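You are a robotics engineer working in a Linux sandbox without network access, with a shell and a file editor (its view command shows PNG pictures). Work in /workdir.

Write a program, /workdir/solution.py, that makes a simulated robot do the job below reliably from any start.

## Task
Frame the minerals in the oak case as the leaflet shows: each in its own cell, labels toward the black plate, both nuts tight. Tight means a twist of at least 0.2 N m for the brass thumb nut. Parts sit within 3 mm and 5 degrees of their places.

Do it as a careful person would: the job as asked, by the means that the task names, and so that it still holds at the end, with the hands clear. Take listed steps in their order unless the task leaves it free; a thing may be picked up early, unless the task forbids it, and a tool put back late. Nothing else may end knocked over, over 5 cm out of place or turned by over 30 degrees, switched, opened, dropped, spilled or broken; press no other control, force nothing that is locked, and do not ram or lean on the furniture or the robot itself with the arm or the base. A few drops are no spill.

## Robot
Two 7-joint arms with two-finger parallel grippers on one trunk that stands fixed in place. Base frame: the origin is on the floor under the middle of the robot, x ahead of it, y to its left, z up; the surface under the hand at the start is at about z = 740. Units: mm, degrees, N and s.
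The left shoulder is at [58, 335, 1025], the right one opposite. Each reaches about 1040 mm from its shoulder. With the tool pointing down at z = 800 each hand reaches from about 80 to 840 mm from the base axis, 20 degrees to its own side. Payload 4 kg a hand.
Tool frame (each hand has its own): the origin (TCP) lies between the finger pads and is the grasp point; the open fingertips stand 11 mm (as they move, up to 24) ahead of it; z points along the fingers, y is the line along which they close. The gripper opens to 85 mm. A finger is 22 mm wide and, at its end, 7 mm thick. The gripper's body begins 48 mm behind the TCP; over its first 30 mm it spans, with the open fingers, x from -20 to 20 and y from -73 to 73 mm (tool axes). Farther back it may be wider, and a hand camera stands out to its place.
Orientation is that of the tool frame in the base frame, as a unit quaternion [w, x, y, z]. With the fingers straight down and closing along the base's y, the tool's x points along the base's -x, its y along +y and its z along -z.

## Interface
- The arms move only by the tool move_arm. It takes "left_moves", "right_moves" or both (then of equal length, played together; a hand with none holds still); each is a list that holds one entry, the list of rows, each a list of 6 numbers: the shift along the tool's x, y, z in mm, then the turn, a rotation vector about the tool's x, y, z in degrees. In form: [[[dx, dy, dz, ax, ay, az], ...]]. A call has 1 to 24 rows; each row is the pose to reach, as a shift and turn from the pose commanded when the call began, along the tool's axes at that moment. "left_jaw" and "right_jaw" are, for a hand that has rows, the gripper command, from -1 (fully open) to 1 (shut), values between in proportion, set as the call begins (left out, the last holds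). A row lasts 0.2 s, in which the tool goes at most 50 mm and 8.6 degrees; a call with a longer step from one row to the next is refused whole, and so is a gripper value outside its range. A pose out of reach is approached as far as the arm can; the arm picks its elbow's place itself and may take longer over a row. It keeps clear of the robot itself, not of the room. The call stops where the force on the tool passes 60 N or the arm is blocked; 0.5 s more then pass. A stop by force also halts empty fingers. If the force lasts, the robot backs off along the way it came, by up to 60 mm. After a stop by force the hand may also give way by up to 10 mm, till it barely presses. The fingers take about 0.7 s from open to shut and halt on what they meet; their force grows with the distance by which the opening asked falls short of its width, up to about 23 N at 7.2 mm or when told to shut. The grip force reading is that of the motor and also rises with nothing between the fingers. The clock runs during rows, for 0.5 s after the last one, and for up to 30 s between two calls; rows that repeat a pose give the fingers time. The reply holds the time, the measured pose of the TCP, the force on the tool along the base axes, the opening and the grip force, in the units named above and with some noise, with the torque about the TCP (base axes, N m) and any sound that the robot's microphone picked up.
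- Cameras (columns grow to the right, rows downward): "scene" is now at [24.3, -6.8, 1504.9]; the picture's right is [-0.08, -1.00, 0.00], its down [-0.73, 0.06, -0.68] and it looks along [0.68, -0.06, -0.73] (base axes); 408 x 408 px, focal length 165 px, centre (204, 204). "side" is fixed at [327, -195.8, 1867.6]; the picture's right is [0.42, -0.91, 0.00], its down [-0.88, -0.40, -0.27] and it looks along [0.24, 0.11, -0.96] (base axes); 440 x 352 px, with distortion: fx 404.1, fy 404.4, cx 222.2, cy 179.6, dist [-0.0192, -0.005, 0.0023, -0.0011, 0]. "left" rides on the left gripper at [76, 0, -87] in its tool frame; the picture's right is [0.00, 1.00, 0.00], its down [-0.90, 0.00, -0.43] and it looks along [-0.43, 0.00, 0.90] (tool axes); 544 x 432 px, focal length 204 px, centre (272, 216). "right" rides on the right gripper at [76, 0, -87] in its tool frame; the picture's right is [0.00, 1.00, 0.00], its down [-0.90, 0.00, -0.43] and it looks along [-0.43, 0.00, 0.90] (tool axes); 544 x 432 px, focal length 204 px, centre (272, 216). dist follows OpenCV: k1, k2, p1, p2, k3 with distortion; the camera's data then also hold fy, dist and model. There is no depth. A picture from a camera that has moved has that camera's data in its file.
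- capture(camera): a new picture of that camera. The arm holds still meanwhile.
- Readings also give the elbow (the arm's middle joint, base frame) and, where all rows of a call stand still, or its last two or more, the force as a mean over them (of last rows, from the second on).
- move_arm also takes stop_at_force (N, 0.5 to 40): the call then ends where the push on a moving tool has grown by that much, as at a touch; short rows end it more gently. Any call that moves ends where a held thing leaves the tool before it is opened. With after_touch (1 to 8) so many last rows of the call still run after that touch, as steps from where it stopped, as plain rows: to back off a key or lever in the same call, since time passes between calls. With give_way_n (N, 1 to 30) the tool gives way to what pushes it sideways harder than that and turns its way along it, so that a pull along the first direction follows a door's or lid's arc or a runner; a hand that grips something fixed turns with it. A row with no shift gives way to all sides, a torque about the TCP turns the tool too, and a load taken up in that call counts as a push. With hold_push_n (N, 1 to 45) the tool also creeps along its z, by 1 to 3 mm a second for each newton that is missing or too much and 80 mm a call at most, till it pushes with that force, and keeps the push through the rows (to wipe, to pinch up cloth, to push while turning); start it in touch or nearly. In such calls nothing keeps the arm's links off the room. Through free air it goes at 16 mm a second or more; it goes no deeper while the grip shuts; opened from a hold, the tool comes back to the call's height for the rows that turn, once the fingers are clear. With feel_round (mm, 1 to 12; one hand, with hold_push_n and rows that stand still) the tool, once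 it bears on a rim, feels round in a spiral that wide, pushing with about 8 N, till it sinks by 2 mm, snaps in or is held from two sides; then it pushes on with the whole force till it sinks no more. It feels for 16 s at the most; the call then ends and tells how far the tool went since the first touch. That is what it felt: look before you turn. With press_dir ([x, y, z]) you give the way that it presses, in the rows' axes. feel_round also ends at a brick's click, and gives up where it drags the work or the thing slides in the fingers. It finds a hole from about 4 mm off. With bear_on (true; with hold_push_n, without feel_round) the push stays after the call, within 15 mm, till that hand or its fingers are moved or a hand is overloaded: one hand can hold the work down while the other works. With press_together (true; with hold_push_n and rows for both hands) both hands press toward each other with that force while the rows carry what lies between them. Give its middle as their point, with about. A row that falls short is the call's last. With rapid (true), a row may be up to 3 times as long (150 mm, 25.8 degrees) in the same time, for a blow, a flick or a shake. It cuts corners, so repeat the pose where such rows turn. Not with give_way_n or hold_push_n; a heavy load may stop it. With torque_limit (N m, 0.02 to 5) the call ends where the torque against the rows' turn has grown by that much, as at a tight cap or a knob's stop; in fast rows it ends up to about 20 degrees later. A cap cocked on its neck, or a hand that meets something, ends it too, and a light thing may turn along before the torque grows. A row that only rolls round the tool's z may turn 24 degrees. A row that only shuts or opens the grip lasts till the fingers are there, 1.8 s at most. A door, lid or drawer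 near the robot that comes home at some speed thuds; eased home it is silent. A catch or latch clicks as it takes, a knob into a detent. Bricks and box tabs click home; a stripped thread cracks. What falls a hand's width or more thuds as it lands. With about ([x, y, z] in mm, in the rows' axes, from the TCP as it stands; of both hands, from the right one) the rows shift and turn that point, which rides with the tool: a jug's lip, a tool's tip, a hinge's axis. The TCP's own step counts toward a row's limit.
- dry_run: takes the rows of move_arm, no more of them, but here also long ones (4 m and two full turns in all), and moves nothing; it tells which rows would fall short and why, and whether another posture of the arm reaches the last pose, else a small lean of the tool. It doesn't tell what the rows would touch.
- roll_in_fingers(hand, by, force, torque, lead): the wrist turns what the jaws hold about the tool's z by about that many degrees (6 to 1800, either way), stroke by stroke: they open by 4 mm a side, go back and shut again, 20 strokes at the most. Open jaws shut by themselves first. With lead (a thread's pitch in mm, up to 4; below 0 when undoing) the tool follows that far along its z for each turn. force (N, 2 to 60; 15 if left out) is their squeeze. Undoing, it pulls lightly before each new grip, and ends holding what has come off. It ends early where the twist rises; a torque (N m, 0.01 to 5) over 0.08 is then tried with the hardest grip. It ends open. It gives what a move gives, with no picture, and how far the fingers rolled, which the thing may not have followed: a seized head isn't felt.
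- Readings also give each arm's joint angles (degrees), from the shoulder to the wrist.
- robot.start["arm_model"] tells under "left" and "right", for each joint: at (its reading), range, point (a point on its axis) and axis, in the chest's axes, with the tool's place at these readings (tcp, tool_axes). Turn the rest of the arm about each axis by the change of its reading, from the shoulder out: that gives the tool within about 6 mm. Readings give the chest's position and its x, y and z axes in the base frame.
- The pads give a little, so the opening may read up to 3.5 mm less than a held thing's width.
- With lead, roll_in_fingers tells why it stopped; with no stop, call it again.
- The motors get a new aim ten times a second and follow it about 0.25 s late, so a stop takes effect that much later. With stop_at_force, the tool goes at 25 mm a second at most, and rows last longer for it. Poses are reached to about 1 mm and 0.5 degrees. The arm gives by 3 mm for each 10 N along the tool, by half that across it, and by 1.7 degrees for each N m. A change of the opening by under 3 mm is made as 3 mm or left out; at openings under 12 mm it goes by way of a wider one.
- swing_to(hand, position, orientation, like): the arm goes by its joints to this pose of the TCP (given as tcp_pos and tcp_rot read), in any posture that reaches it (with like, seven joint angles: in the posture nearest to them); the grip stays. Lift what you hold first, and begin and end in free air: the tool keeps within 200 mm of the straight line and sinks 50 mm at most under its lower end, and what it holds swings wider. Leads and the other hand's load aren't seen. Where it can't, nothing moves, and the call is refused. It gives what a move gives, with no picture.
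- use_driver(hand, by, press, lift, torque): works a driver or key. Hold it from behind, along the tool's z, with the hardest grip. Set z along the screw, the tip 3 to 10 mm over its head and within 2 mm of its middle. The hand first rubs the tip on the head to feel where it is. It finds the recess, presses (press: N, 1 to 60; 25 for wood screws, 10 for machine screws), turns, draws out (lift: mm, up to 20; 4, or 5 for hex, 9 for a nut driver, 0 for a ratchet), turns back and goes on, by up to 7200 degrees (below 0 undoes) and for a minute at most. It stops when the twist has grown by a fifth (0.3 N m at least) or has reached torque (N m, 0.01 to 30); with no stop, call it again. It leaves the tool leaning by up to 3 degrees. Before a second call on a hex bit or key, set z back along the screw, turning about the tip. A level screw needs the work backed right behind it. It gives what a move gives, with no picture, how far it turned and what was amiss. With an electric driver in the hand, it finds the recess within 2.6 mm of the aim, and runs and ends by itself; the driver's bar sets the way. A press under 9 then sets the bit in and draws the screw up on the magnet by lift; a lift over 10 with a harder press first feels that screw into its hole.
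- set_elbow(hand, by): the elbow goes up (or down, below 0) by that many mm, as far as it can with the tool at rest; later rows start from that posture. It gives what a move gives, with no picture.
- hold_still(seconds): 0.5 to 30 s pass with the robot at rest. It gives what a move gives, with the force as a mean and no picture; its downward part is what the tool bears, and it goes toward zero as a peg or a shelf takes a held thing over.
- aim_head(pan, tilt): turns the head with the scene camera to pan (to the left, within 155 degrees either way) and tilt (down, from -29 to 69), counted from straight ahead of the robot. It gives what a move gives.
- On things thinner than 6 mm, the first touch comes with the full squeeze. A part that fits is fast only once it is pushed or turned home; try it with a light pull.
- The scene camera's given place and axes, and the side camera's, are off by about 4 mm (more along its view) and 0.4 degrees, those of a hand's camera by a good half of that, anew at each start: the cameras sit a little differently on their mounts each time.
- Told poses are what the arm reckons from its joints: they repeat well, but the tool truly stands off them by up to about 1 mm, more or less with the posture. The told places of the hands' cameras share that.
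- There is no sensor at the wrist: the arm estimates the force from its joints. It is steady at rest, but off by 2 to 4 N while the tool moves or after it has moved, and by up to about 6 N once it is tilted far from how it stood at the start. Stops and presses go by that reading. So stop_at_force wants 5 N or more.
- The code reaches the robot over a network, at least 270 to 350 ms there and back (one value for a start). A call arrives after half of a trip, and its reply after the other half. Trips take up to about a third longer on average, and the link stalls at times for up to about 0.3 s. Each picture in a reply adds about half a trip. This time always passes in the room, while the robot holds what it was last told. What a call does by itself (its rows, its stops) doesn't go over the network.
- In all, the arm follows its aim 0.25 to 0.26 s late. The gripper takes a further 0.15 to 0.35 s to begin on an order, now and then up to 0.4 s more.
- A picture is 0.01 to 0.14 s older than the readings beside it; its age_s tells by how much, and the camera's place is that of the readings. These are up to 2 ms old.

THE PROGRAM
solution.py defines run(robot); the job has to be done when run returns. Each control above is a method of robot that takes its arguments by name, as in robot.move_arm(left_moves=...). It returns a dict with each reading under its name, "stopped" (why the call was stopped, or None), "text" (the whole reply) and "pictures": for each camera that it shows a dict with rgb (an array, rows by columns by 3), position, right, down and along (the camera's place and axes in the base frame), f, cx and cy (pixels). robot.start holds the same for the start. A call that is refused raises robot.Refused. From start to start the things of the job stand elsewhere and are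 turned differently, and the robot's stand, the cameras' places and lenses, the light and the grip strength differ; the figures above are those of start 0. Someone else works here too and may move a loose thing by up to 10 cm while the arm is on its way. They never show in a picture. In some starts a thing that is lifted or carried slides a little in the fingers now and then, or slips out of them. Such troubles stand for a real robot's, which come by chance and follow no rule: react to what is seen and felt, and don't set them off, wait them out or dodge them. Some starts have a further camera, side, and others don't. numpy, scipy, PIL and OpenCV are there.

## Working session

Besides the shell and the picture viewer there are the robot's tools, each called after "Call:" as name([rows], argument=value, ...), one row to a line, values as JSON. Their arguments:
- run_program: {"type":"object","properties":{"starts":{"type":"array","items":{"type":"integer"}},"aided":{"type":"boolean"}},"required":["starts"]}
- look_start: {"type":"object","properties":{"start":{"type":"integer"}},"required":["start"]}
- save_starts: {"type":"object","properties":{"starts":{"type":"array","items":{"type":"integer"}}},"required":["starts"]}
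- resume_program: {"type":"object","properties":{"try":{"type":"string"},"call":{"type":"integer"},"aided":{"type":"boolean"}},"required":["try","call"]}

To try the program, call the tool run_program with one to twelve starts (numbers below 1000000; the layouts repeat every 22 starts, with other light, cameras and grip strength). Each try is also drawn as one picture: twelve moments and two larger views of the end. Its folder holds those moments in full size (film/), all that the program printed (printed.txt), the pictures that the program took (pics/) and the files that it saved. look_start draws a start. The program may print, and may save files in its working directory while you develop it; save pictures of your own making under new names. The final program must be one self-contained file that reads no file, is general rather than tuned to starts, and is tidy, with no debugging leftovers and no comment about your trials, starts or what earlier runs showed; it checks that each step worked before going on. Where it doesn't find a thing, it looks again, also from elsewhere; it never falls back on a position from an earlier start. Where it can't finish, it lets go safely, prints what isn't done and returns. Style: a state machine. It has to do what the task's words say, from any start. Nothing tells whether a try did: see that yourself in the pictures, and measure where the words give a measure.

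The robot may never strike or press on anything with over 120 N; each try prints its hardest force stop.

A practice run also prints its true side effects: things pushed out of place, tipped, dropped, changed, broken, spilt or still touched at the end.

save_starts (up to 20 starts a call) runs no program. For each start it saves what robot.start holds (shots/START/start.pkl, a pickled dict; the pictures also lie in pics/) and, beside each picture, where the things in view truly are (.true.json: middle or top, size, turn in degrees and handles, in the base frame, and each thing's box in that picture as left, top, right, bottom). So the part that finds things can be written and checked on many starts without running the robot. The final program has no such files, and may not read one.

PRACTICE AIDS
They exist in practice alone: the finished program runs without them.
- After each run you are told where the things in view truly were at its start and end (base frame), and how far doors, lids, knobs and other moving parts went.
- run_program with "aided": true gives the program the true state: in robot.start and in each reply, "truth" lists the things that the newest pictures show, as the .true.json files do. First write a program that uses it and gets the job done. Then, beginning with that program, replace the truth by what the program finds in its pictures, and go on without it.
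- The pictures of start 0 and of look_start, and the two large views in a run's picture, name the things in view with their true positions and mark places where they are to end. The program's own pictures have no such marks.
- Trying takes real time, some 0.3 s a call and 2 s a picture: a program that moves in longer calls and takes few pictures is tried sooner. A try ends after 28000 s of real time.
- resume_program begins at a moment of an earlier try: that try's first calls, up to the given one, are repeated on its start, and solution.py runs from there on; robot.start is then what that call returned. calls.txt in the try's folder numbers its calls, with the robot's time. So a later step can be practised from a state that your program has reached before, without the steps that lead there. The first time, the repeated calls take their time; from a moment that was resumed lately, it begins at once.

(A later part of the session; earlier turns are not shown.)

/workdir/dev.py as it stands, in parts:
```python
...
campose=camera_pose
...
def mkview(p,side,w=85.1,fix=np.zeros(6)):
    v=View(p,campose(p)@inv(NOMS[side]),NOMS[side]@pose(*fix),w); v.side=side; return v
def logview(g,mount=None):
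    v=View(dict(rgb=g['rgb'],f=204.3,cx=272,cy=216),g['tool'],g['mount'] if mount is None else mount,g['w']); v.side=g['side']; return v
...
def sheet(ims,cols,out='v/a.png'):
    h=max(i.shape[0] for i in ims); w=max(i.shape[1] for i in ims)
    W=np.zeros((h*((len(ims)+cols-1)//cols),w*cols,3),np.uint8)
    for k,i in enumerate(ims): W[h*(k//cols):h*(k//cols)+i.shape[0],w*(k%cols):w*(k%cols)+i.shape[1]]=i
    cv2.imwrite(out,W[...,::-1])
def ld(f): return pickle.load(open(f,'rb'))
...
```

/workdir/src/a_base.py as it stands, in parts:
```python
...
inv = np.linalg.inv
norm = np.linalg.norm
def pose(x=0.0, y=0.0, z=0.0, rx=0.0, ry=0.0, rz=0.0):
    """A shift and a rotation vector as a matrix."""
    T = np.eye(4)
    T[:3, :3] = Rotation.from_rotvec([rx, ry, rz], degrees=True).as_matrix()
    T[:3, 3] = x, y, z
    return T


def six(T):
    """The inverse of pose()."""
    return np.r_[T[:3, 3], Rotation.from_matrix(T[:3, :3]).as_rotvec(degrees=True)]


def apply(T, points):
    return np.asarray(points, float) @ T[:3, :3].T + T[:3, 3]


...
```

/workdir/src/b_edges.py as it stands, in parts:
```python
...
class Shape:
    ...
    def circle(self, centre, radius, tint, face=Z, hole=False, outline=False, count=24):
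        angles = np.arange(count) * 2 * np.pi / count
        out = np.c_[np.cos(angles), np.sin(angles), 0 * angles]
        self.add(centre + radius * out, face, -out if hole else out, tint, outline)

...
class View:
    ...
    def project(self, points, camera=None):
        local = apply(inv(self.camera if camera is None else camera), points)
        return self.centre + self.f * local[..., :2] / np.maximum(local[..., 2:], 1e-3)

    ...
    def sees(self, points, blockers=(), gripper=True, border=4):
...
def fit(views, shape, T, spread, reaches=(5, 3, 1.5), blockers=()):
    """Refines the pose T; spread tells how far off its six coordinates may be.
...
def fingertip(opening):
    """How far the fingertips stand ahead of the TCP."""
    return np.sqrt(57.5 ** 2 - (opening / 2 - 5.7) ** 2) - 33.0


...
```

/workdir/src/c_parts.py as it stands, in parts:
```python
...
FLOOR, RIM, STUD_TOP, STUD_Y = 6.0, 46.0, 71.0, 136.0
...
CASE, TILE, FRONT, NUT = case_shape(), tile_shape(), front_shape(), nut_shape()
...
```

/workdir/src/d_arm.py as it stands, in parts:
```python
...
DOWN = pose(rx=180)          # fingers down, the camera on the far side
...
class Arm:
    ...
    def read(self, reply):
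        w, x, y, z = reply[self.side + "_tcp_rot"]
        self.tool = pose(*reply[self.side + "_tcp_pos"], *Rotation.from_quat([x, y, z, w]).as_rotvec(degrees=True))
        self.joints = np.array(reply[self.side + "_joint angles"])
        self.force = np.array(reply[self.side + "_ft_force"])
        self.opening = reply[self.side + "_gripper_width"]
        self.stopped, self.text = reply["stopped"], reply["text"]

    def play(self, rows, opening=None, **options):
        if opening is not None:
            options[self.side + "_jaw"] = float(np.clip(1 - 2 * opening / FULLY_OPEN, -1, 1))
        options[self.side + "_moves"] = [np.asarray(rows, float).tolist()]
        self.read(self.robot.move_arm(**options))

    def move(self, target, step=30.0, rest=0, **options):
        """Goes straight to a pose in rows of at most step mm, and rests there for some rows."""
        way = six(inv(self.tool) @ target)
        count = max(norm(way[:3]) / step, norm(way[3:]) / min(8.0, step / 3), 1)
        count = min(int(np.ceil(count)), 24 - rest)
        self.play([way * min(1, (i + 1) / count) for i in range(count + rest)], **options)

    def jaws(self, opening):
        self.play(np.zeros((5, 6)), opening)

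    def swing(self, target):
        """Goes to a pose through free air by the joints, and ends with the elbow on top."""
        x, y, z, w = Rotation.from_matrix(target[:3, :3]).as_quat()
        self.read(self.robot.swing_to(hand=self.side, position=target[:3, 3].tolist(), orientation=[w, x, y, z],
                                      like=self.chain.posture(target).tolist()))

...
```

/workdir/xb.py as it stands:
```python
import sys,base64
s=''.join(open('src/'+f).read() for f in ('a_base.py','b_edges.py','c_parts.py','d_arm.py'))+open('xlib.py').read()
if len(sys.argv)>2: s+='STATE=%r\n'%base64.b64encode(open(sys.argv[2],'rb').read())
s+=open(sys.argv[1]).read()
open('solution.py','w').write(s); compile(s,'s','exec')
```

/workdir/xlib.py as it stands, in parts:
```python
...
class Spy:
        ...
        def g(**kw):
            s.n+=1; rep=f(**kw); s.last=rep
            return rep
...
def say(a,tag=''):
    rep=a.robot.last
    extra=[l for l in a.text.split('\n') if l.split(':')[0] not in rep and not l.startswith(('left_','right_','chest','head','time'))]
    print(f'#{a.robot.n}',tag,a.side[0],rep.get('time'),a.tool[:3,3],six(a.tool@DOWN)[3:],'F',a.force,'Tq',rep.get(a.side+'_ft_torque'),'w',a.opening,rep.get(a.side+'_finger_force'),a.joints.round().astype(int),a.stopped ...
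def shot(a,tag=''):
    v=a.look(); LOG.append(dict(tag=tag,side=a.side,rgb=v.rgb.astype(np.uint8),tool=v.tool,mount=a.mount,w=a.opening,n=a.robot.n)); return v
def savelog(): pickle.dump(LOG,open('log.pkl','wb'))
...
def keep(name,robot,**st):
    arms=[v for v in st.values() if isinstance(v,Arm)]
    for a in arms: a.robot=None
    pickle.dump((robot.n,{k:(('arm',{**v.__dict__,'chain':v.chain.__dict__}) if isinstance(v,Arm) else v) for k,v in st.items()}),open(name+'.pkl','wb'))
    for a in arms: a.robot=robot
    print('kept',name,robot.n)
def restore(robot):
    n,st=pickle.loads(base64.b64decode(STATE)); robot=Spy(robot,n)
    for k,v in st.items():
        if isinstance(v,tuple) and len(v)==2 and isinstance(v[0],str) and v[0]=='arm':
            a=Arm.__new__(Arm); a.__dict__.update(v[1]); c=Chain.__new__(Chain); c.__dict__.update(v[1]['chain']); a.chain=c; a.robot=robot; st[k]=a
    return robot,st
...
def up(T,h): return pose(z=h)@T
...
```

Call:
resume_program(try="017_start2", call=99)

```text
start 2: the program ran to its end; ended at 228 s after 15 calls; force stops 0; side effects: none; picture: runs/018_start2/film.png
truly, at the start (base frame, mm): oak specimen case middle [641.0, 111.0, 784.0], turned -81.0 degrees; long divider middle [764.0, 131.0, 760.0], turned -81.0 degrees; short divider middle [793.0, 297.0, 760.0], turned -81.0 degrees; short divider middle [818.0, 139.0, 760.0], turned -81.0 degrees; short divider middle [843.0, -19.0, 760.0], turned -81.0 degrees; amethyst specimen middle [601.0, 511.0, 767.0], turned -78.0 degrees; pyrite specimen middle [541.0, 323.0, 766.0], turned -85.0 degrees; malachite specimen middle [701.0, 438.0, 766.0], turned -79.0 degrees; rose quartz specimen middle [514.0, 497.0, 767.0], turned -76.0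 degrees; jasper specimen middle [628.0, 337.0, 766.0], turned -83.0 degrees; lapis specimen middle [715.0, 351.0, 766.0], turned -77.0 degrees; calcite specimen middle [527.0, 410.0, 767.0], turned -86.0 degrees; obsidian specimen middle [614.0, 424.0, 767.0], turned -80.0 degrees; glazed oak front middle [754.0, -220.0, 756.0], turned 9.0 degrees; brass thumb nut middle [640.0, -107.0, 756.0], turned -81.0 degrees; brass thumb nut middle [714.0, -95.0, 756.0], turned -81.0 degrees
truly, at the end (base frame, mm): oak specimen case middle [641.0, 111.0, 784.0], turned -81.0 degrees; long divider middle [640.0, 111.0, 766.0], turned -81.0 degrees; short divider middle [793.0, 297.0, 760.0], turned -81.0 degrees; short divider middle [818.0, 139.0, 760.0], turned -81.0 degrees; short divider middle [843.0, -19.0, 760.0], turned -81.0 degrees; amethyst specimen middle [601.0, 511.0, 767.0], turned -78.0 degrees; pyrite specimen middle [541.0, 323.0, 766.0], turned -85.0 degrees; malachite specimen middle [701.0, 438.0, 766.0], turned -79.0 degrees; rose quartz specimen middle [514.0, 497.0, 767.0], turned -76.0 degrees; jasper specimen middle [628.0, 337.0, 766.0], turned -83.0 degrees; lapis specimen middle [715.0, 351.0, 766.0], turned -77.0 degrees; calcite specimen middle [527.0, 410.0, 767.0], turned -86.0 degrees; obsidian specimen middle [614.0, 424.0, 767.0], turned -80.0 degrees; glazed oak front middle [639.0, 111.0, 815.0], turned 99.0 degrees; brass thumb nut middle [640.0, -107.0, 756.0], turned -81.0 degrees; brass thumb nut middle [714.0, -95.0, 756.0], turned -81.0 degrees
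[ 31.29  50.52   0.    62.24 -20.26  60.16  76.6 ]
#101  r 210.7 [574.4  92.4 879.4] [ 16.07 -15.15  97.83] F [-1.4 -0.4 -1.4] Tq [0.2, -0.24, -0.03] w 14.0 21.3 [ 30  51  -2  62 -18  60  75]  
   high [ 0.59  0.78 54.48  0.22 -0.11  0.  ] slid [ 0.6  -0.28 -0.51  0.19 -0.09 -0.09] C [640.67 111.22   8.89] 0.96 0.88 [-1.4 -0.4 -1.4] False
   hover [-0.82 -0.68 29.9  -0.2   0.2  -0.05] slid [ 0.09 -0.07 -0.05  0.02  0.09 -0.03] C [639.48 110.99   8.95] 0.99 0.64 [-1.3  0.4 -1. ] False
   hover [ 0.85 -0.11 28.81 -0.1   0.21 -0.06] slid [ 0.05 -0.06 -0.04  0.03  0.05 -0.03] C [639.91 111.1    8.92] 0.98 0.56 [-2.4 -0.9 -2.2] False
kept s2h 107
   down [ 0.8  -2.32 20.84  2.05  0.42 -0.17] slid [ 0.02 -1.77  0.72  1.99  0.02 -0.13] C [640.03 110.97   8.93] 0.84 0.43 [-0.8  0.6  0.7] False
#110  r 221.6 [573.4  93.3 837.5] [ 15.94 -15.68  97.73] F [-0.4 -0.7  1.2] Tq [0.01, -0.1, 0.03] w 14.0 21.5 [ 30  53  -4  65 -18  54  77] stopped in row 7 (right hand): the force on the tool changed by as much as was asked; the commanded pose now lies on the row's line, as far along as the tool got 
   down [ 1.01 -4.71 12.75  2.4   2.99 -0.23] slid [-0.49 -1.99 -2.39  0.45  2.58 -0.01] C [640.98 110.49   9.04] 0.47 0.43 [-0.4 -0.7  1.2] True
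[ 1.67 -0.96  1.9   0.94  0.01 -0.29] 0.5974304068522484
kept s2i 114
```

```bash
cd /workdir && python3 -c "
from dev import *
G=ld('runs/018_start2/log.pkl')
sheet([g['rgb'] for g in G],3)
"
```

```text
(no output)
```

View /workdir/v/a.png

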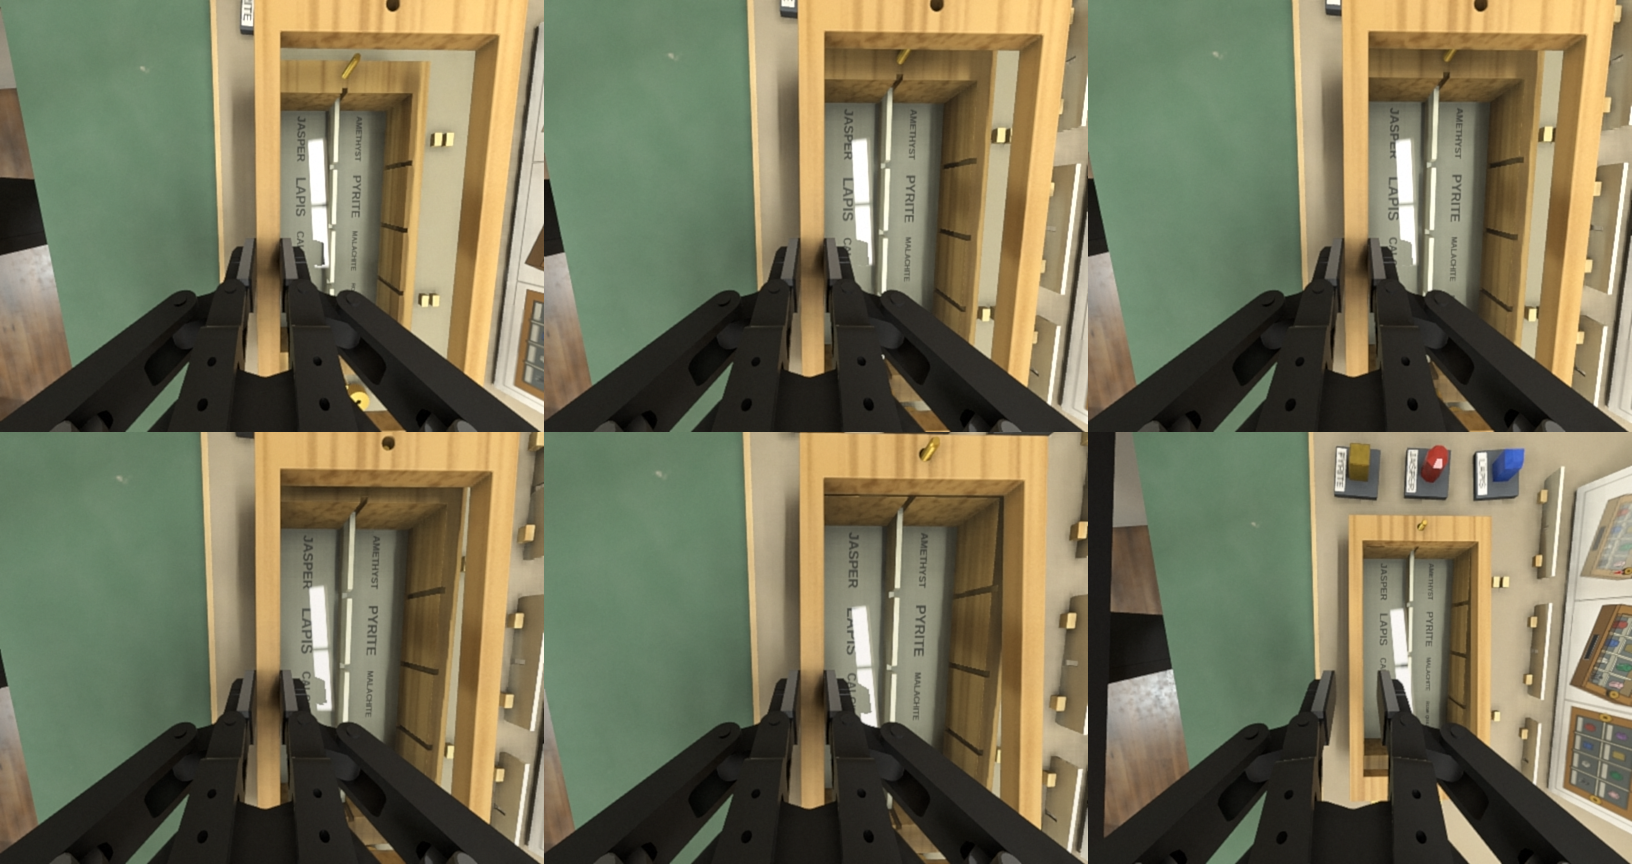

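```bash
cd /workdir && cat > x3.py <<'EOF'
def run(robot):
    robot,st=restore(robot); L,R,C,held=st['L'],st['R'],st['C'],st['held']; L.read(robot.start); R.read(robot.start)
    a=R; goal=pose(z=RIM,rz=180); shape=FRONT
    def meas(tag):
        nonlocal held
        v=shot(a,tag)
        Q,s1=fit([v],shape,v.tool@held,(1,1,1,2,2,.5),(8,5,3,1.5)); h=inv(v.tool)@Q; d=six(inv(held)@h); held=h
        holes=apply(inv(C)@Q,[(0,-136,0),(0,136,0)])-[(0,136,71),(0,-136,71)]
        print('  ',tag,'holes',holes.ravel(),'slid',d[3:5],round(s1,2),a.force,bool(a.stopped))
        return v,Q
    a.move(up(a.tool,25))
    a.swing(C@pose(x=60)@up(goal,60)@inv(held)); 
    V=[];
    for dx,h in ((80,40),(40,45),(0,70),(-50,40)):
        a.move(C@pose(x=dx)@up(goal,h)@inv(held),rest=4,step=15); v,Q=meas('aside')
        D,s=fit([v],CASE,C,(1,1,1,0,0,.3),(3,1.5),[(Q,shape.boxes)]); print(six(D),s); V.append((v,Q))
    C,s=fit([v for v,Q in V[:2]],CASE,C,(1,1,1,0,0,.3),(3,1.5)); print('joint',six(C),s)
    for dx,dy in ((0,0),(.6,0),(-.6,0),(0,.7),(0,-.7),(1.1,0),(-1.1,0)):
        print(dx,dy)
        for k in range(2):
            T=C@pose(dx,dy)@up(goal,28)@inv(held); a.move(up(T,4)); a.move(T,rest=3)
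        meas('hover')
        a.move(up(a.tool,-7),step=7,stop_at_force=5,rest=1); meas('down')
        a.move(up(a.tool,12),step=4)
    savelog()
EOF
python3 xb.py x3.py s2g.pkl
```

```text
(no output)
```

Call:
resume_program(try="017_start2", call=99)

```text
start 2: the program ran to its end; ended at 287 s after 66 calls; force stops 0; side effects: mc lid is still touched; picture: runs/019_start2/film.png
truly, at the start (base frame, mm): oak specimen case middle [641.0, 111.0, 784.0], turned -81.0 degrees; long divider middle [764.0, 131.0, 760.0], turned -81.0 degrees; short divider middle [793.0, 297.0, 760.0], turned -81.0 degrees; short divider middle [818.0, 139.0, 760.0], turned -81.0 degrees; short divider middle [843.0, -19.0, 760.0], turned -81.0 degrees; amethyst specimen middle [601.0, 511.0, 767.0], turned -78.0 degrees; pyrite specimen middle [541.0, 323.0, 766.0], turned -85.0 degrees; malachite specimen middle [701.0, 438.0, 766.0], turned -79.0 degrees; rose quartz specimen middle [514.0, 497.0, 767.0], turned -76.0 degrees; jasper specimen middle [628.0, 337.0, 766.0], turned -83.0 degrees; lapis specimen middle [715.0, 351.0, 766.0], turned -77.0 degrees; calcite specimen middle [527.0, 410.0, 767.0], turned -86.0 degrees; obsidian specimen middle [614.0, 424.0, 767.0], turned -80.0 degrees; glazed oak front middle [754.0, -220.0, 756.0], turned 9.0 degrees; brass thumb nut middle [640.0, -107.0, 756.0], turned -81.0 degrees; brass thumb nut middle [714.0, -95.0, 756.0], turned -81.0 degrees
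truly, at the end (base frame, mm): oak specimen case middle [639.0, 111.0, 784.0], turned -81.0 degrees; long divider middle [639.0, 111.0, 766.0], turned -81.0 degrees; short divider middle [793.0, 297.0, 760.0], turned -81.0 degrees; short divider middle [818.0, 139.0, 760.0], turned -81.0 degrees; short divider middle [843.0, -19.0, 760.0], turned -81.0 degrees; amethyst specimen middle [601.0, 511.0, 767.0], turned -78.0 degrees; pyrite specimen middle [541.0, 323.0, 766.0], turned -85.0 degrees; malachite specimen middle [701.0, 438.0, 766.0], turned -79.0 degrees; rose quartz specimen middle [514.0, 497.0, 767.0], turned -76.0 degrees; jasper specimen middle [628.0, 337.0, 766.0], turned -83.0 degrees; lapis specimen middle [715.0, 351.0, 766.0], turned -77.0 degrees; calcite specimen middle [527.0, 410.0, 767.0], turned -86.0 degrees; obsidian specimen middle [614.0, 424.0, 767.0], turned -80.0 degrees; glazed oak front middle [639.0, 110.0, 833.0], turned 99.0 degrees; brass thumb nut middle [640.0, -107.0, 756.0], turned -81.0 degrees; brass thumb nut middle [714.0, -95.0, 756.0], turned -81.0 degrees
   aside holes [79.99  0.38 14.82 79.17  0.38 14.41] slid [0.23 0.06] 0.96 [-4.   1.2 -0.5] False
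[640.56 111.04 748.86   0.     0.     9.07] 0.9118457300275482
   aside holes [39.63  0.2  18.76 40.44  0.21 20.12] slid [ 0.02 -0.  ] 1.0 [-0.5  1.  -0.6] False
[640.61 110.99 748.9    0.     0.     9.02] 0.8683473389355743
   aside holes [-0.34 -0.24 45.38  0.42 -0.24 44.11] slid [-0.04 -0.07] 0.95 [-0.9 -0.2 -2.1] False
[640.72 111.19 748.6    0.     0.     8.96] 0.9488188976377953
   aside holes [-49.13  -0.43  14.9  -50.01  -0.42  15.5 ] slid [-0.11 -0.28] 0.86 [-0.5 -0.8 -0.7] False
[640.49 111.08 749.16   0.     0.     9.02] 0.7541899441340782
joint [640.59 111.01 748.91   0.     0.     9.05] 0.8588548601864181
0 0
   hover holes [-0.23  0.13  2.07 -1.04  0.14  2.17] slid [0.12 0.16] 0.98 [-0.6  0.2  1.3] False
   down holes [-0.24 -0.01 -5.52 -0.69 -0.01 -5.08] slid [ 0.04 -0.  ] 1.0 [-0.9 -0.2  1.1] False
0.6 0
   hover holes [0.61 0.5  2.47 2.48 0.5  3.03] slid [-0.06 -0.32] 0.96 [-2.   0.  -0.8] False
   down holes [ 0.73  0.48 -6.67  2.66  0.56 -0.19] slid [0.94 0.35] 1.0 [-1.8  0.1  0.4] False
-0.6 0
   hover holes [-0.56 -0.08  2.06 -1.   -0.08  1.84] slid [ 0.1  -0.09] 0.97 [-1.5  0.9  0.3] False
   down holes [-0.47  0.05 -4.71 -0.92  0.05 -4.56] slid [ 0.09 -0.01] 1.0 [-1.1  0.   2.2] False
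0 0.7
   hover holes [ 0.1   0.98  4.17 -0.19  0.99  2.7 ] slid [-0.02 -0.11] 0.98 [-2.8 -1.3 -0.5] False
   down holes [-0.06  0.85 -2.76 -0.34  0.85 -4.  ] slid [ 0.03 -0.03] 1.0 [-1.5 -2.4  0.3] False
0 -0.7
   hover holes [-0.04 -0.13  3.27  0.09 -0.13  3.29] slid [ 0.   -0.02] 0.97 [-1.7 -0.2  1.1] False
   down holes [-0.68 -0.24 -3.84 -0.52 -0.24 -3.74] slid [ 0.   -0.02] 1.0 [-1.3 -0.7  2.4] False
1.1 0
   hover holes [0.88 0.27 3.34 0.93 0.27 3.7 ] slid [ 0.   -0.02] 0.98 [-2.3  1.5 -0.7] False
   down holes [ 0.17 -0.65 -4.54  0.45 -0.65 -3.57] slid [ 0.09 -0.01] 1.0 [-1.9 -0.8 -1.4] False
-1.1 0
   hover holes [-1.73 -0.81  3.15 -1.77 -0.81  1.47] slid [ 0.02 -0.3 ] 1.0 [-1.3 -0.6 -0.2] False
   down holes [-0.6  -0.56 -4.22 -0.65 -0.56 -4.62] slid [0.31 0.28] 1.0 [0.8 1.2 0.2] False
```

```bash
cd /workdir && cat > x3.py <<'EOF'
def run(robot):
    robot,st=restore(robot); L,R,C=st['L'],st['R'],st['C']; L.read(robot.start); R.read(robot.start)
    T=C@pose(z=150,rz=-90)@pose(ry=-15)@DOWN; a=L
    a.swing(T)
    rng=np.random.default_rng(0)
    dn=np.r_[T[:3,:3].T@[0,0,-1],0,0,0]; e=np.eye(6)
    pts=apply(inv(T),apply(C,[(0,125,130),(0,-125,130)]))
    def err(t): return np.abs(apply(inv(C),apply(a.tool,pts))-apply(inv(C),apply(t,pts)))[:,0].max()
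    for name,gain,d in (('z',.6,-4*dn),('yaw',.6,-4*dn+1.5*e[5]),('all',.6,-4*dn+2*e[1]+1.5*e[5]+1*e[3]),('all1',1,-4*dn+2*e[1]+1.5*e[5]+1*e[3])):
        E=[];F=[]
        for i in range(6):
            t=T@pose(*rng.normal(0,.7,3),*rng.normal(0,.3,3)); r=[]
            for k in range(5):
                w=six(inv(a.tool)@t)*(1 if k==0 else gain)
                a.play([w+d,w+d,w-4*dn,w-4*dn,w,w,w,w]); r.append(err(t))
            E.append(r)
        print(name); print(np.array(E))
EOF
python3 xb.py x3.py s2long.pkl
```

```text
(no output)
```

Call:
resume_program(try="009_start2", call=71)

```text
start 2: the program ran to its end; ended at 440 s after 121 calls; force stops 0; side effects: none; picture: runs/020_start2/film.png
truly, at the start (base frame, mm): oak specimen case middle [641.0, 111.0, 784.0], turned -81.0 degrees; long divider middle [764.0, 131.0, 760.0], turned -81.0 degrees; short divider middle [793.0, 297.0, 760.0], turned -81.0 degrees; short divider middle [818.0, 139.0, 760.0], turned -81.0 degrees; short divider middle [843.0, -19.0, 760.0], turned -81.0 degrees; amethyst specimen middle [601.0, 511.0, 767.0], turned -78.0 degrees; pyrite specimen middle [541.0, 323.0, 766.0], turned -85.0 degrees; malachite specimen middle [701.0, 438.0, 766.0], turned -79.0 degrees; rose quartz specimen middle [514.0, 497.0, 767.0], turned -76.0 degrees; jasper specimen middle [628.0, 337.0, 766.0], turned -83.0 degrees; lapis specimen middle [715.0, 351.0, 766.0], turned -77.0 degrees; calcite specimen middle [527.0, 410.0, 767.0], turned -86.0 degrees; obsidian specimen middle [614.0, 424.0, 767.0], turned -80.0 degrees; glazed oak front middle [754.0, -220.0, 756.0], turned 9.0 degrees; brass thumb nut middle [640.0, -107.0, 756.0], turned -81.0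 degrees; brass thumb nut middle [714.0, -95.0, 756.0], turned -81.0 degrees
truly, at the end (base frame, mm): oak specimen case middle [641.0, 111.0, 784.0], turned -81.0 degrees; long divider middle [640.0, 111.0, 766.0], turned -81.0 degrees; short divider middle [793.0, 297.0, 760.0], turned -81.0 degrees; short divider middle [818.0, 139.0, 760.0], turned -81.0 degrees; short divider middle [843.0, -19.0, 760.0], turned -81.0 degrees; amethyst specimen middle [601.0, 511.0, 767.0], turned -78.0 degrees; pyrite specimen middle [541.0, 323.0, 766.0], turned -85.0 degrees; malachite specimen middle [701.0, 438.0, 766.0], turned -79.0 degrees; rose quartz specimen middle [514.0, 497.0, 767.0], turned -76.0 degrees; jasper specimen middle [628.0, 337.0, 766.0], turned -83.0 degrees; lapis specimen middle [715.0, 351.0, 766.0], turned -77.0 degrees; calcite specimen middle [527.0, 410.0, 767.0], turned -86.0 degrees; obsidian specimen middle [614.0, 424.0, 767.0], turned -80.0 degrees; glazed oak front middle [754.0, -220.0, 756.0], turned 9.0 degrees; brass thumb nut middle [640.0, -107.0, 756.0], turned -81.0 degrees; brass thumb nut middle [714.0, -95.0, 756.0], turned -81.0 degrees
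z
[[0.71 0.37 0.36 0.83 0.98]
 [0.48 0.68 0.97 0.7  0.5 ]
 [0.75 0.92 1.5  0.69 0.52]
 [0.89 0.61 0.56 0.75 0.8 ]
 [1.02 0.59 0.67 0.47 0.56]
 [1.04 1.08 0.74 0.51 0.4 ]]
yaw
[[0.87 0.1  0.69 0.85 0.32]
 [0.48 0.21 0.13 0.33 0.27]
 [0.56 0.69 0.96 0.7  0.77]
 [0.74 0.76 0.17 0.87 0.75]
 [0.99 0.35 0.74 0.15 0.65]
 [0.77 0.54 0.58 0.67 0.15]]
all
[[0.57 0.67 0.86 0.35 1.  ]
 [0.74 0.48 0.52 0.58 0.26]
 [1.2  0.28 0.61 0.59 0.95]
 [0.81 0.46 0.51 0.7  0.7 ]
 [1.35 0.51 0.13 0.18 0.3 ]
 [1.21 0.78 0.74 0.34 1.12]]
all1
[[1.27 1.18 0.72 0.08 0.43]
 [0.76 0.77 0.44 0.38 0.8 ]
 [0.36 0.91 0.23 0.19 0.03]
 [0.94 0.88 0.6  0.29 1.07]
 [1.24 1.12 0.56 0.85 0.98]
 [1.13 0.87 0.99 0.77 1.27]]
```

```bash
cd /workdir && cat > t.py <<'EOF'
from dev import *
G=ld('runs/007_start5/log.pkl'); C,fix=ld('cal5.pkl')
V=[mkview(G[i]['pic'],'right',fix=fix[6:]) for i in (10,15,16,17,28)]
def warp(v,x0,lean,s,y):
    a=np.radians(lean); pts=apply(C,np.stack([x0+s*np.sin(a),y,s*np.cos(a)],-1)); ok=v.sees(pts.reshape(-1,3)).reshape(s.shape)
    return cv2.remap(v.rgb,v.project(pts).astype(np.float32),None,cv2.INTER_LINEAR),ok
y,s=np.meshgrid(np.arange(150,-150,-2.),np.arange(120,10,-2.)); R=[]
for x0 in range(225,256,2):
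  for lean in range(0,50,2):
    W=[warp(v,x0,lean,s,y) for v in V[1:4]]; sc=[]
    for (a,m),(b,n) in itertools.combinations(W,2):
        k=m&n
        if k.sum()>300: sc.append(np.corrcoef(a[k].sum(1),b[k].sum(1))[0,1])
    if sc: R.append((np.mean(sc),x0,lean))
print(sorted(R)[-4:]); _,x0,lean=max(R)
S=ld('shots/5/start.pkl')
y,s=np.meshgrid(np.arange(300,-300,-1.),np.arange(400,-20,-1.))
sv=mkview(S['pictures']['scene'],'left'); sv.camera=campose(S['pictures']['scene'])
sheet([warp(v,x0,lean,s,y)[0].astype(np.uint8) for v in (V[1],V[4],sv)],3)
EOF
python3 t.py
```

```text
[(np.float64(0.8312732620549167), 227, 18), (np.float64(0.8313547818296628), 225, 18), (np.float64(0.8418731201107287), 225, 22), (np.float64(0.8649537351682137), 225, 20)]
```

View /workdir/v/a.png

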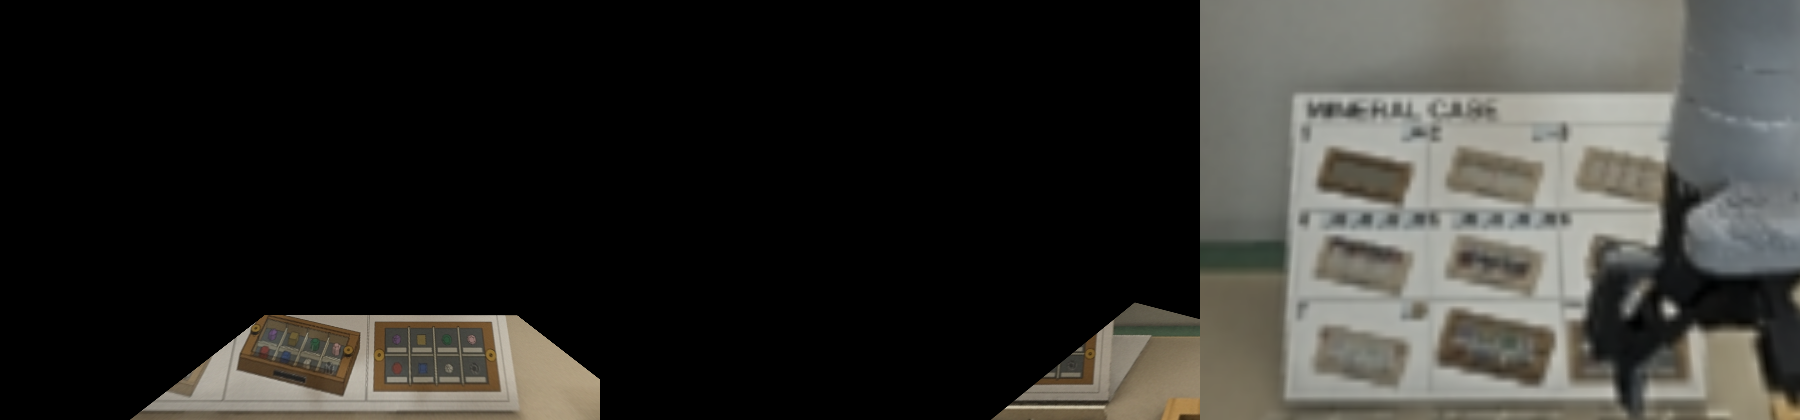

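```bash
cd /workdir && sed -i 's/range(225,256,2)/range(205,232,1)/; s/range(0,50,2)/range(14,32,1)/' t.py && python3 t.py
```

```text
[(np.float64(0.9451974680992482), 216, 28), (np.float64(0.9470100486997443), 214, 30), (np.float64(0.9471510102796716), 215, 29), (np.float64(0.9471962487250373), 212, 31)]
```

```bash
cd /workdir && cat >> xlib.py <<'EOF'
def settle(a,T,pts,tol,n=10):
    dn=np.r_[T[:3,:3].T@[0,0,-1],0,0,0]; yaw=np.r_[0,0,0,T[:3,:3].T@Z]
    for k in range(n):
        w=six(inv(a.tool)@T)*(1 if k==0 else .6); d=-3*dn+1.2*yaw
        a.play([w+d,w+d,w-3*dn,w-3*dn,w,w,w,w])
        e=norm((apply(a.tool,pts)-apply(T,pts))[:,:2],axis=1).max()
        if e<tol: break
    print('  settled',k+1,round(e,2))
EOF
cat > x3.py <<'EOF'
def run(robot):
    robot,st=restore(robot); L,R,C,held=st['L'],st['R'],st['C'],st['held']; L.read(robot.start); R.read(robot.start)
    a=R; goal=pose(z=RIM,rz=180); shape=FRONT
    def meas(tag):
        nonlocal held
        v=shot(a,tag)
        Q,s1=fit([v],shape,v.tool@held,(1,1,1,2,2,.5),(8,5,3,1.5)); h=inv(v.tool)@Q; d=six(inv(held)@h); held=h
        holes=apply(inv(C)@Q,[(0,-136,0),(0,136,0)])-[(0,136,71),(0,-136,71)]
        print('  ',tag,'holes',holes.ravel(),'slid',d[3:5],round(s1,2),a.force,bool(a.stopped))
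        return v,Q
    a.move(up(a.tool,25))
    a.swing(C@pose(x=50)@up(goal,60)@inv(held)); 
    a.move(C@pose(x=50)@up(goal,42)@inv(held),rest=4,step=15); v,Q=meas('aside')
    C,s=fit([v],CASE,C,(1,1,1,0,0,.3),(3,1.5),[(Q,shape.boxes)]); print(six(C),s)
    a.move(C@up(goal,33)@inv(held),step=15)
    settle(a,C@up(goal,28)@inv(held),apply(held,[(0,-136,0),(0,136,0)]),.55)
    a.move(up(a.tool,-9),step=7,stop_at_force=5,rest=1); meas('down')
    a.move(up(a.tool,-22),step=3,stop_at_force=7); say(a); meas('down')
    a.jaws(26); a.move(up(a.tool,90),step=10,rest=3); v=shot(a,'after')
    Q,s1=fit([v],shape,C@goal,(1,1,2,1,1,.5),(5,3,1.5)); print(six(inv(C@goal)@Q),s1)
    P=st['things']['brass thumb nut14']; H=pose(z=3)@DOWN@pose(z=-fingertip(26))
    a.jaws(45); a.swing(up(P@H,110)); v=shot(a,'nut'); P,sh=fit([v],NUT,P,(3,3,0,0,0,0)); print('fit1',six(P),sh)
    a.move(up(P@H,30),rest=3); v=shot(a,'nut'); P,sh=fit([v],NUT,P,(1,1,0,0,0,0)); print('fit2',six(P),sh)
    a.move(P@H,step=8,rest=1,stop_at_force=10); a.jaws(0); say(a,'shut')
    a.move(up(a.tool,100),step=10,rest=2); v=shot(a,'held'); N,sh=fit([v],NUT,v.tool@inv(H),(2,1,1,0,0,0)); held=inv(v.tool)@N; print('held',six(H@held),sh)
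    S=Q@pose(rz=180)@pose(y=-STUD_Y,z=STUD_TOP-RIM)
    a.swing(up(S,30)@inv(held)); a.move(up(S,15)@inv(held),rest=3); shot(a,'stud')
    settle(a,up(S,3)@inv(held),held[None,:3,3],.3); shot(a,'stud'); say(a,'hover')
    keep('s2j',robot,L=L,R=R,C=C,things=st['things'],held=held,S=S,Q=Q)
    a.move(up(a.tool,-12),step=1.5,stop_at_force=5); say(a,'touch'); print(six(inv(S)@a.tool@held)); shot(a,'touch')
    keep('s2k',robot,L=L,R=R,C=C,things=st['things'],held=held,S=S,Q=Q)
    for i in range(4):
        a.read(robot.roll_in_fingers(hand='right',by=720,force=15,torque=.3,lead=1.0)); say(a,'roll'); print(six(inv(S)@a.tool@held)); shot(a,'rolled')
    savelog()
EOF
python3 xb.py x3.py s2g.pkl
```

```text
(no output)
```

Call:
resume_program(try="017_start2", call=99)

```text
start 2: the program ran to its end; ended at 300 s after 42 calls; force stops 0; side effects: none; picture: runs/021_start2/film.png
truly, at the start (base frame, mm): oak specimen case middle [641.0, 111.0, 784.0], turned -81.0 degrees; long divider middle [764.0, 131.0, 760.0], turned -81.0 degrees; short divider middle [793.0, 297.0, 760.0], turned -81.0 degrees; short divider middle [818.0, 139.0, 760.0], turned -81.0 degrees; short divider middle [843.0, -19.0, 760.0], turned -81.0 degrees; amethyst specimen middle [601.0, 511.0, 767.0], turned -78.0 degrees; pyrite specimen middle [541.0, 323.0, 766.0], turned -85.0 degrees; malachite specimen middle [701.0, 438.0, 766.0], turned -79.0 degrees; rose quartz specimen middle [514.0, 497.0, 767.0], turned -76.0 degrees; jasper specimen middle [628.0, 337.0, 766.0], turned -83.0 degrees; lapis specimen middle [715.0, 351.0, 766.0], turned -77.0 degrees; calcite specimen middle [527.0, 410.0, 767.0], turned -86.0 degrees; obsidian specimen middle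 [614.0, 424.0, 767.0], turned -80.0 degrees; glazed oak front middle [754.0, -220.0, 756.0], turned 9.0 degrees; brass thumb nut middle [640.0, -107.0, 756.0], turned -81.0 degrees; brass thumb nut middle [714.0, -95.0, 756.0], turned -81.0 degrees
truly, at the end (base frame, mm): oak specimen case middle [641.0, 111.0, 784.0], turned -81.0 degrees; long divider middle [640.0, 111.0, 766.0], turned -81.0 degrees; short divider middle [793.0, 297.0, 760.0], turned -81.0 degrees; short divider middle [818.0, 139.0, 760.0], turned -81.0 degrees; short divider middle [843.0, -19.0, 760.0], turned -81.0 degrees; amethyst specimen middle [601.0, 511.0, 767.0], turned -78.0 degrees; pyrite specimen middle [541.0, 323.0, 766.0], turned -85.0 degrees; malachite specimen middle [701.0, 438.0, 766.0], turned -79.0 degrees; rose quartz specimen middle [514.0, 497.0, 767.0], turned -76.0 degrees; jasper specimen middle [628.0, 337.0, 766.0], turned -83.0 degrees; lapis specimen middle [715.0, 351.0, 766.0], turned -77.0 degrees; calcite specimen middle [527.0, 410.0, 767.0], turned -86.0 degrees; obsidian specimen middle [614.0, 424.0, 767.0], turned -80.0 degrees; glazed oak front middle [641.0, 112.0, 802.0], turned 99.0 degrees; brass thumb nut middle [652.0, -28.0, 821.0], turned 128.0 degrees; brass thumb nut middle [714.0, -95.0, 756.0], turned -81.0 degrees
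   aside holes [50.59  0.3  16.88 49.2   0.31 16.64] slid [0.27 0.12] 0.96 [-3.4  2.1  0.9] False
[640.62 111.11 749.01   0.     0.     9.04] 0.8919667590027701
  settled 4 0.48
   down holes [ 0.32  0.42 -5.79 -0.11  0.43 -7.21] slid [-0.03 -0.16] 1.0 [-0.6  0.4  1.3] False
#111  r 228.8 [575.8  93.3 824.3] [ 16.33 -15.54  97.71] F [-2.4  0.4  5.9] Tq [-0.15, -0.19, -0.04] w 14.0 21.8 [ 30  54  -3  65 -19  53  78]  
   down holes [  0.78   0.24 -25.3    0.36   0.24 -25.58] slid [ 0.19 -0.01] 0.99 [-2.4  0.4  5.9] False
[-0.26 -0.66 -0.74  0.34  0.45 -0.18] 0.9802631578947368
fit1 [ 639.17 -106.97  749.      0.      0.      9.  ] 0.7083333333333334
fit2 [ 639.27 -107.08  749.      0.      0.      9.  ] 0.9027777777777778
#122 shut r 251.0 [ 639.  -106.8  776.2] [0.11 0.23 9.06] F [-2.2  0.3  2.5] Tq [0.19, -0.36, 0.12] w 26.0 22.2 [ 21  57   0  64   0  58 -12]  
held [ 2.47  0.06  2.49  0.   -0.   -0.  ] 0.8269230769230769
  settled 3 0.11
#131 hover r None [658.58 -23.   848.15] [-0.19 -0.51  9.02] F [ 0.2 -0.4  3.1] Tq None w 26.0 None [ 27  60   1  44   0  76 -18]  ["right joints allow a turn about the tool's z of: [170.0, -210.0]"]
kept s2j 131
#132 touch r 268.7 [658.7 -22.8 847.2] [-0.23 -0.46  8.95] F [-0.1  0.   3.4] Tq [0.08, -0.05, -0.01] w 26.0 22.0 [ 27  60   1  44   0  76 -18] stopped in row 5 (right hand): the force on the tool changed by as much as was asked; the commanded pose now lies on the row's line, as far along as the tool got 
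[-0.16  0.03  2.6   0.08  0.01  0.08]
kept s2k 133
#134 roll r 291.2 [659.9 -21.4 857.5] [-0.35 -0.58 38.9 ] F [-3.8  0.1  1.9] Tq [0.12, -0.65, -0.12] w 0.0 17.5 [26 60 -5 42  5 77 10] the grip shut on nothing 
[ 1.04  2.4  12.91  0.06 -0.2  30.03]
#136 roll r 294.1 [660.  -21.2 857.6] [-0.35 -0.58 38.9 ] F [-3.5  0.2  1.3] Tq [0.11, -0.66, -0.12] w 0.0 17.9 [26 60 -5 42  5 77 10] the jaws are shut, and hold nothing 
[ 1.17  2.58 13.01  0.06 -0.2  30.03]
#138 roll r 296.8 [660.  -21.2 857.6] [-0.35 -0.58 38.9 ] F [-3.5  0.1  1.2] Tq [0.1, -0.67, -0.15] w 0.0 17.8 [26 60 -5 42  5 77 10] the jaws are shut, and hold nothing 
[ 1.17  2.58 13.01  0.06 -0.2  30.03]
#140 roll r 299.6 [660.  -21.2 857.6] [-0.35 -0.58 38.9 ] F [-3.6  0.   1.2] Tq [0.14, -0.67, -0.13] w 0.0 18.2 [26 60 -5 42  5 77 10] the jaws are shut, and hold nothing 
[ 1.17  2.58 13.01  0.06 -0.2  30.03]
```

```bash
cd /workdir && python3 -c "
from dev import *
G=ld('runs/021_start2/log.pkl'); print([g['tag'] for g in G])
sheet([cv2.resize(g['rgb'][120:330,150:400],None,fx=2.2,fy=2.2,interpolation=cv2.INTER_CUBIC) for g in G[5:12]],3)
"
```

```text
['aside', 'down', 'down', 'after', 'nut', 'nut', 'held', 'stud', 'stud', 'touch', 'rolled', 'rolled', 'rolled', 'rolled']
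```

View /workdir/v/a.png

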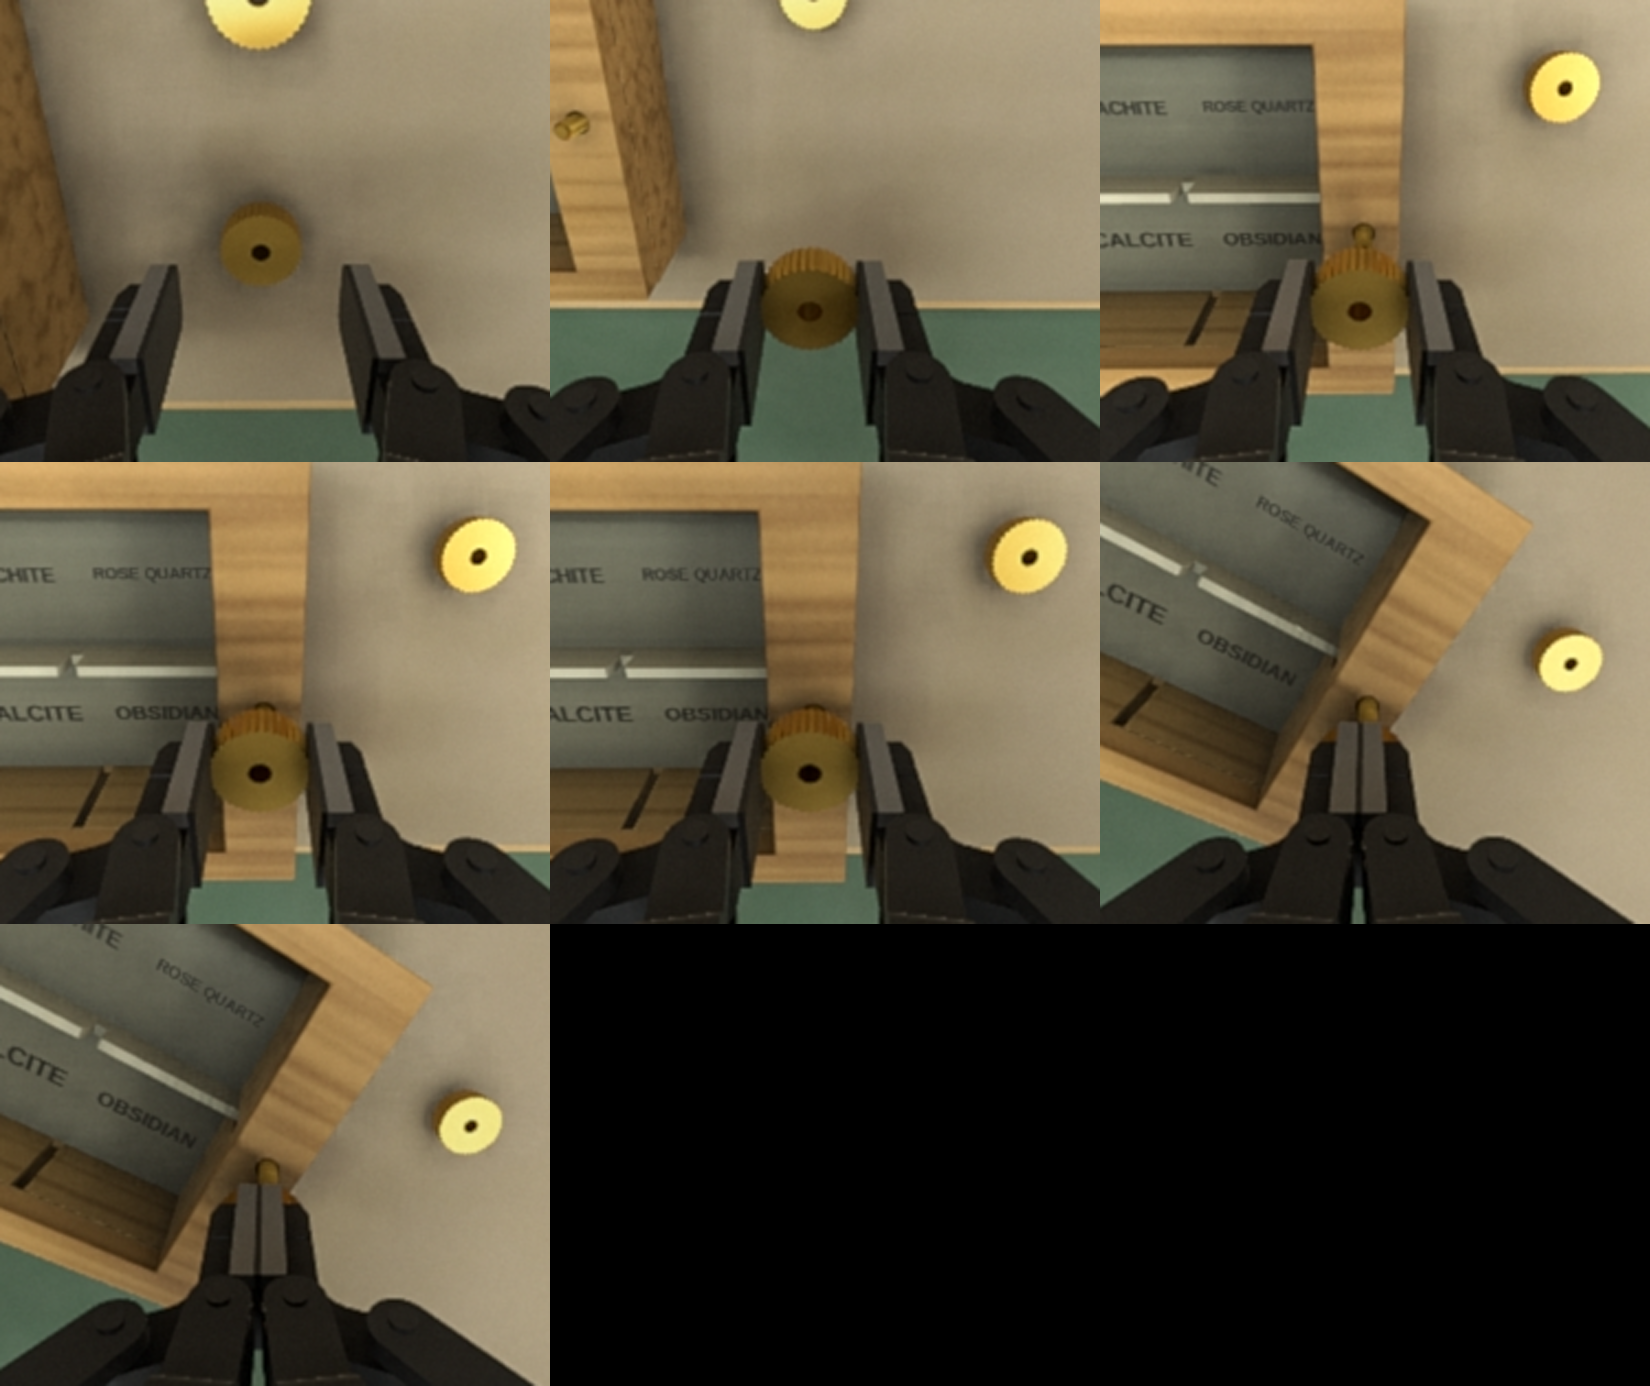

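```bash
cd /workdir && cp runs/021_start2/s2j.pkl . && cat > t.py <<'EOF'
from dev import *
G=ld('runs/021_start2/log.pkl'); H=pose(z=3)@DOWN@pose(z=-fingertip(26))
ims=[]
P=pose(639.27,-107.08,749,rz=9)
for i,T in ((5,P),(6,None),(7,None),(8,None)):
    v=logview(G[i]); T=v.tool@inv(H) if T is None else T
    c=v.project(apply(T,(0,0,10))).astype(int); s=8
    im=cv2.resize(v.rgb[c[1]-32:c[1]+32,c[0]-32:c[0]+32],None,fx=s,fy=s,interpolation=cv2.INTER_CUBIC).clip(0,255).astype(np.uint8)
    a=np.linspace(0,2*np.pi,40)
    for r,z,col in ((13,15,(255,0,0)),(3,15,(255,0,0)),(13,4,(0,0,255)),(13,0,(0,255,0))):
        for q in v.project(apply(T,np.c_[r*np.cos(a),r*np.sin(a),0*a+z])):
            cv2.circle(im,tuple(np.round((q-c+32.5)*s-.5).astype(int)),1,col,-1)
    ims.append(im)
G7=ld('runs/007_start5/log.pkl')
ims.append(cv2.resize(G7[26]['pic']['rgb'][270:334,70:134],None,fx=8,fy=8,interpolation=cv2.INTER_CUBIC))
ims.append(cv2.resize(G7[27]['pic']['rgb'][100:356,144:400],None,fx=2,fy=2,interpolation=cv2.INTER_CUBIC))
sheet(ims,3)
EOF
python3 t.py
```

```text
(no output)
```

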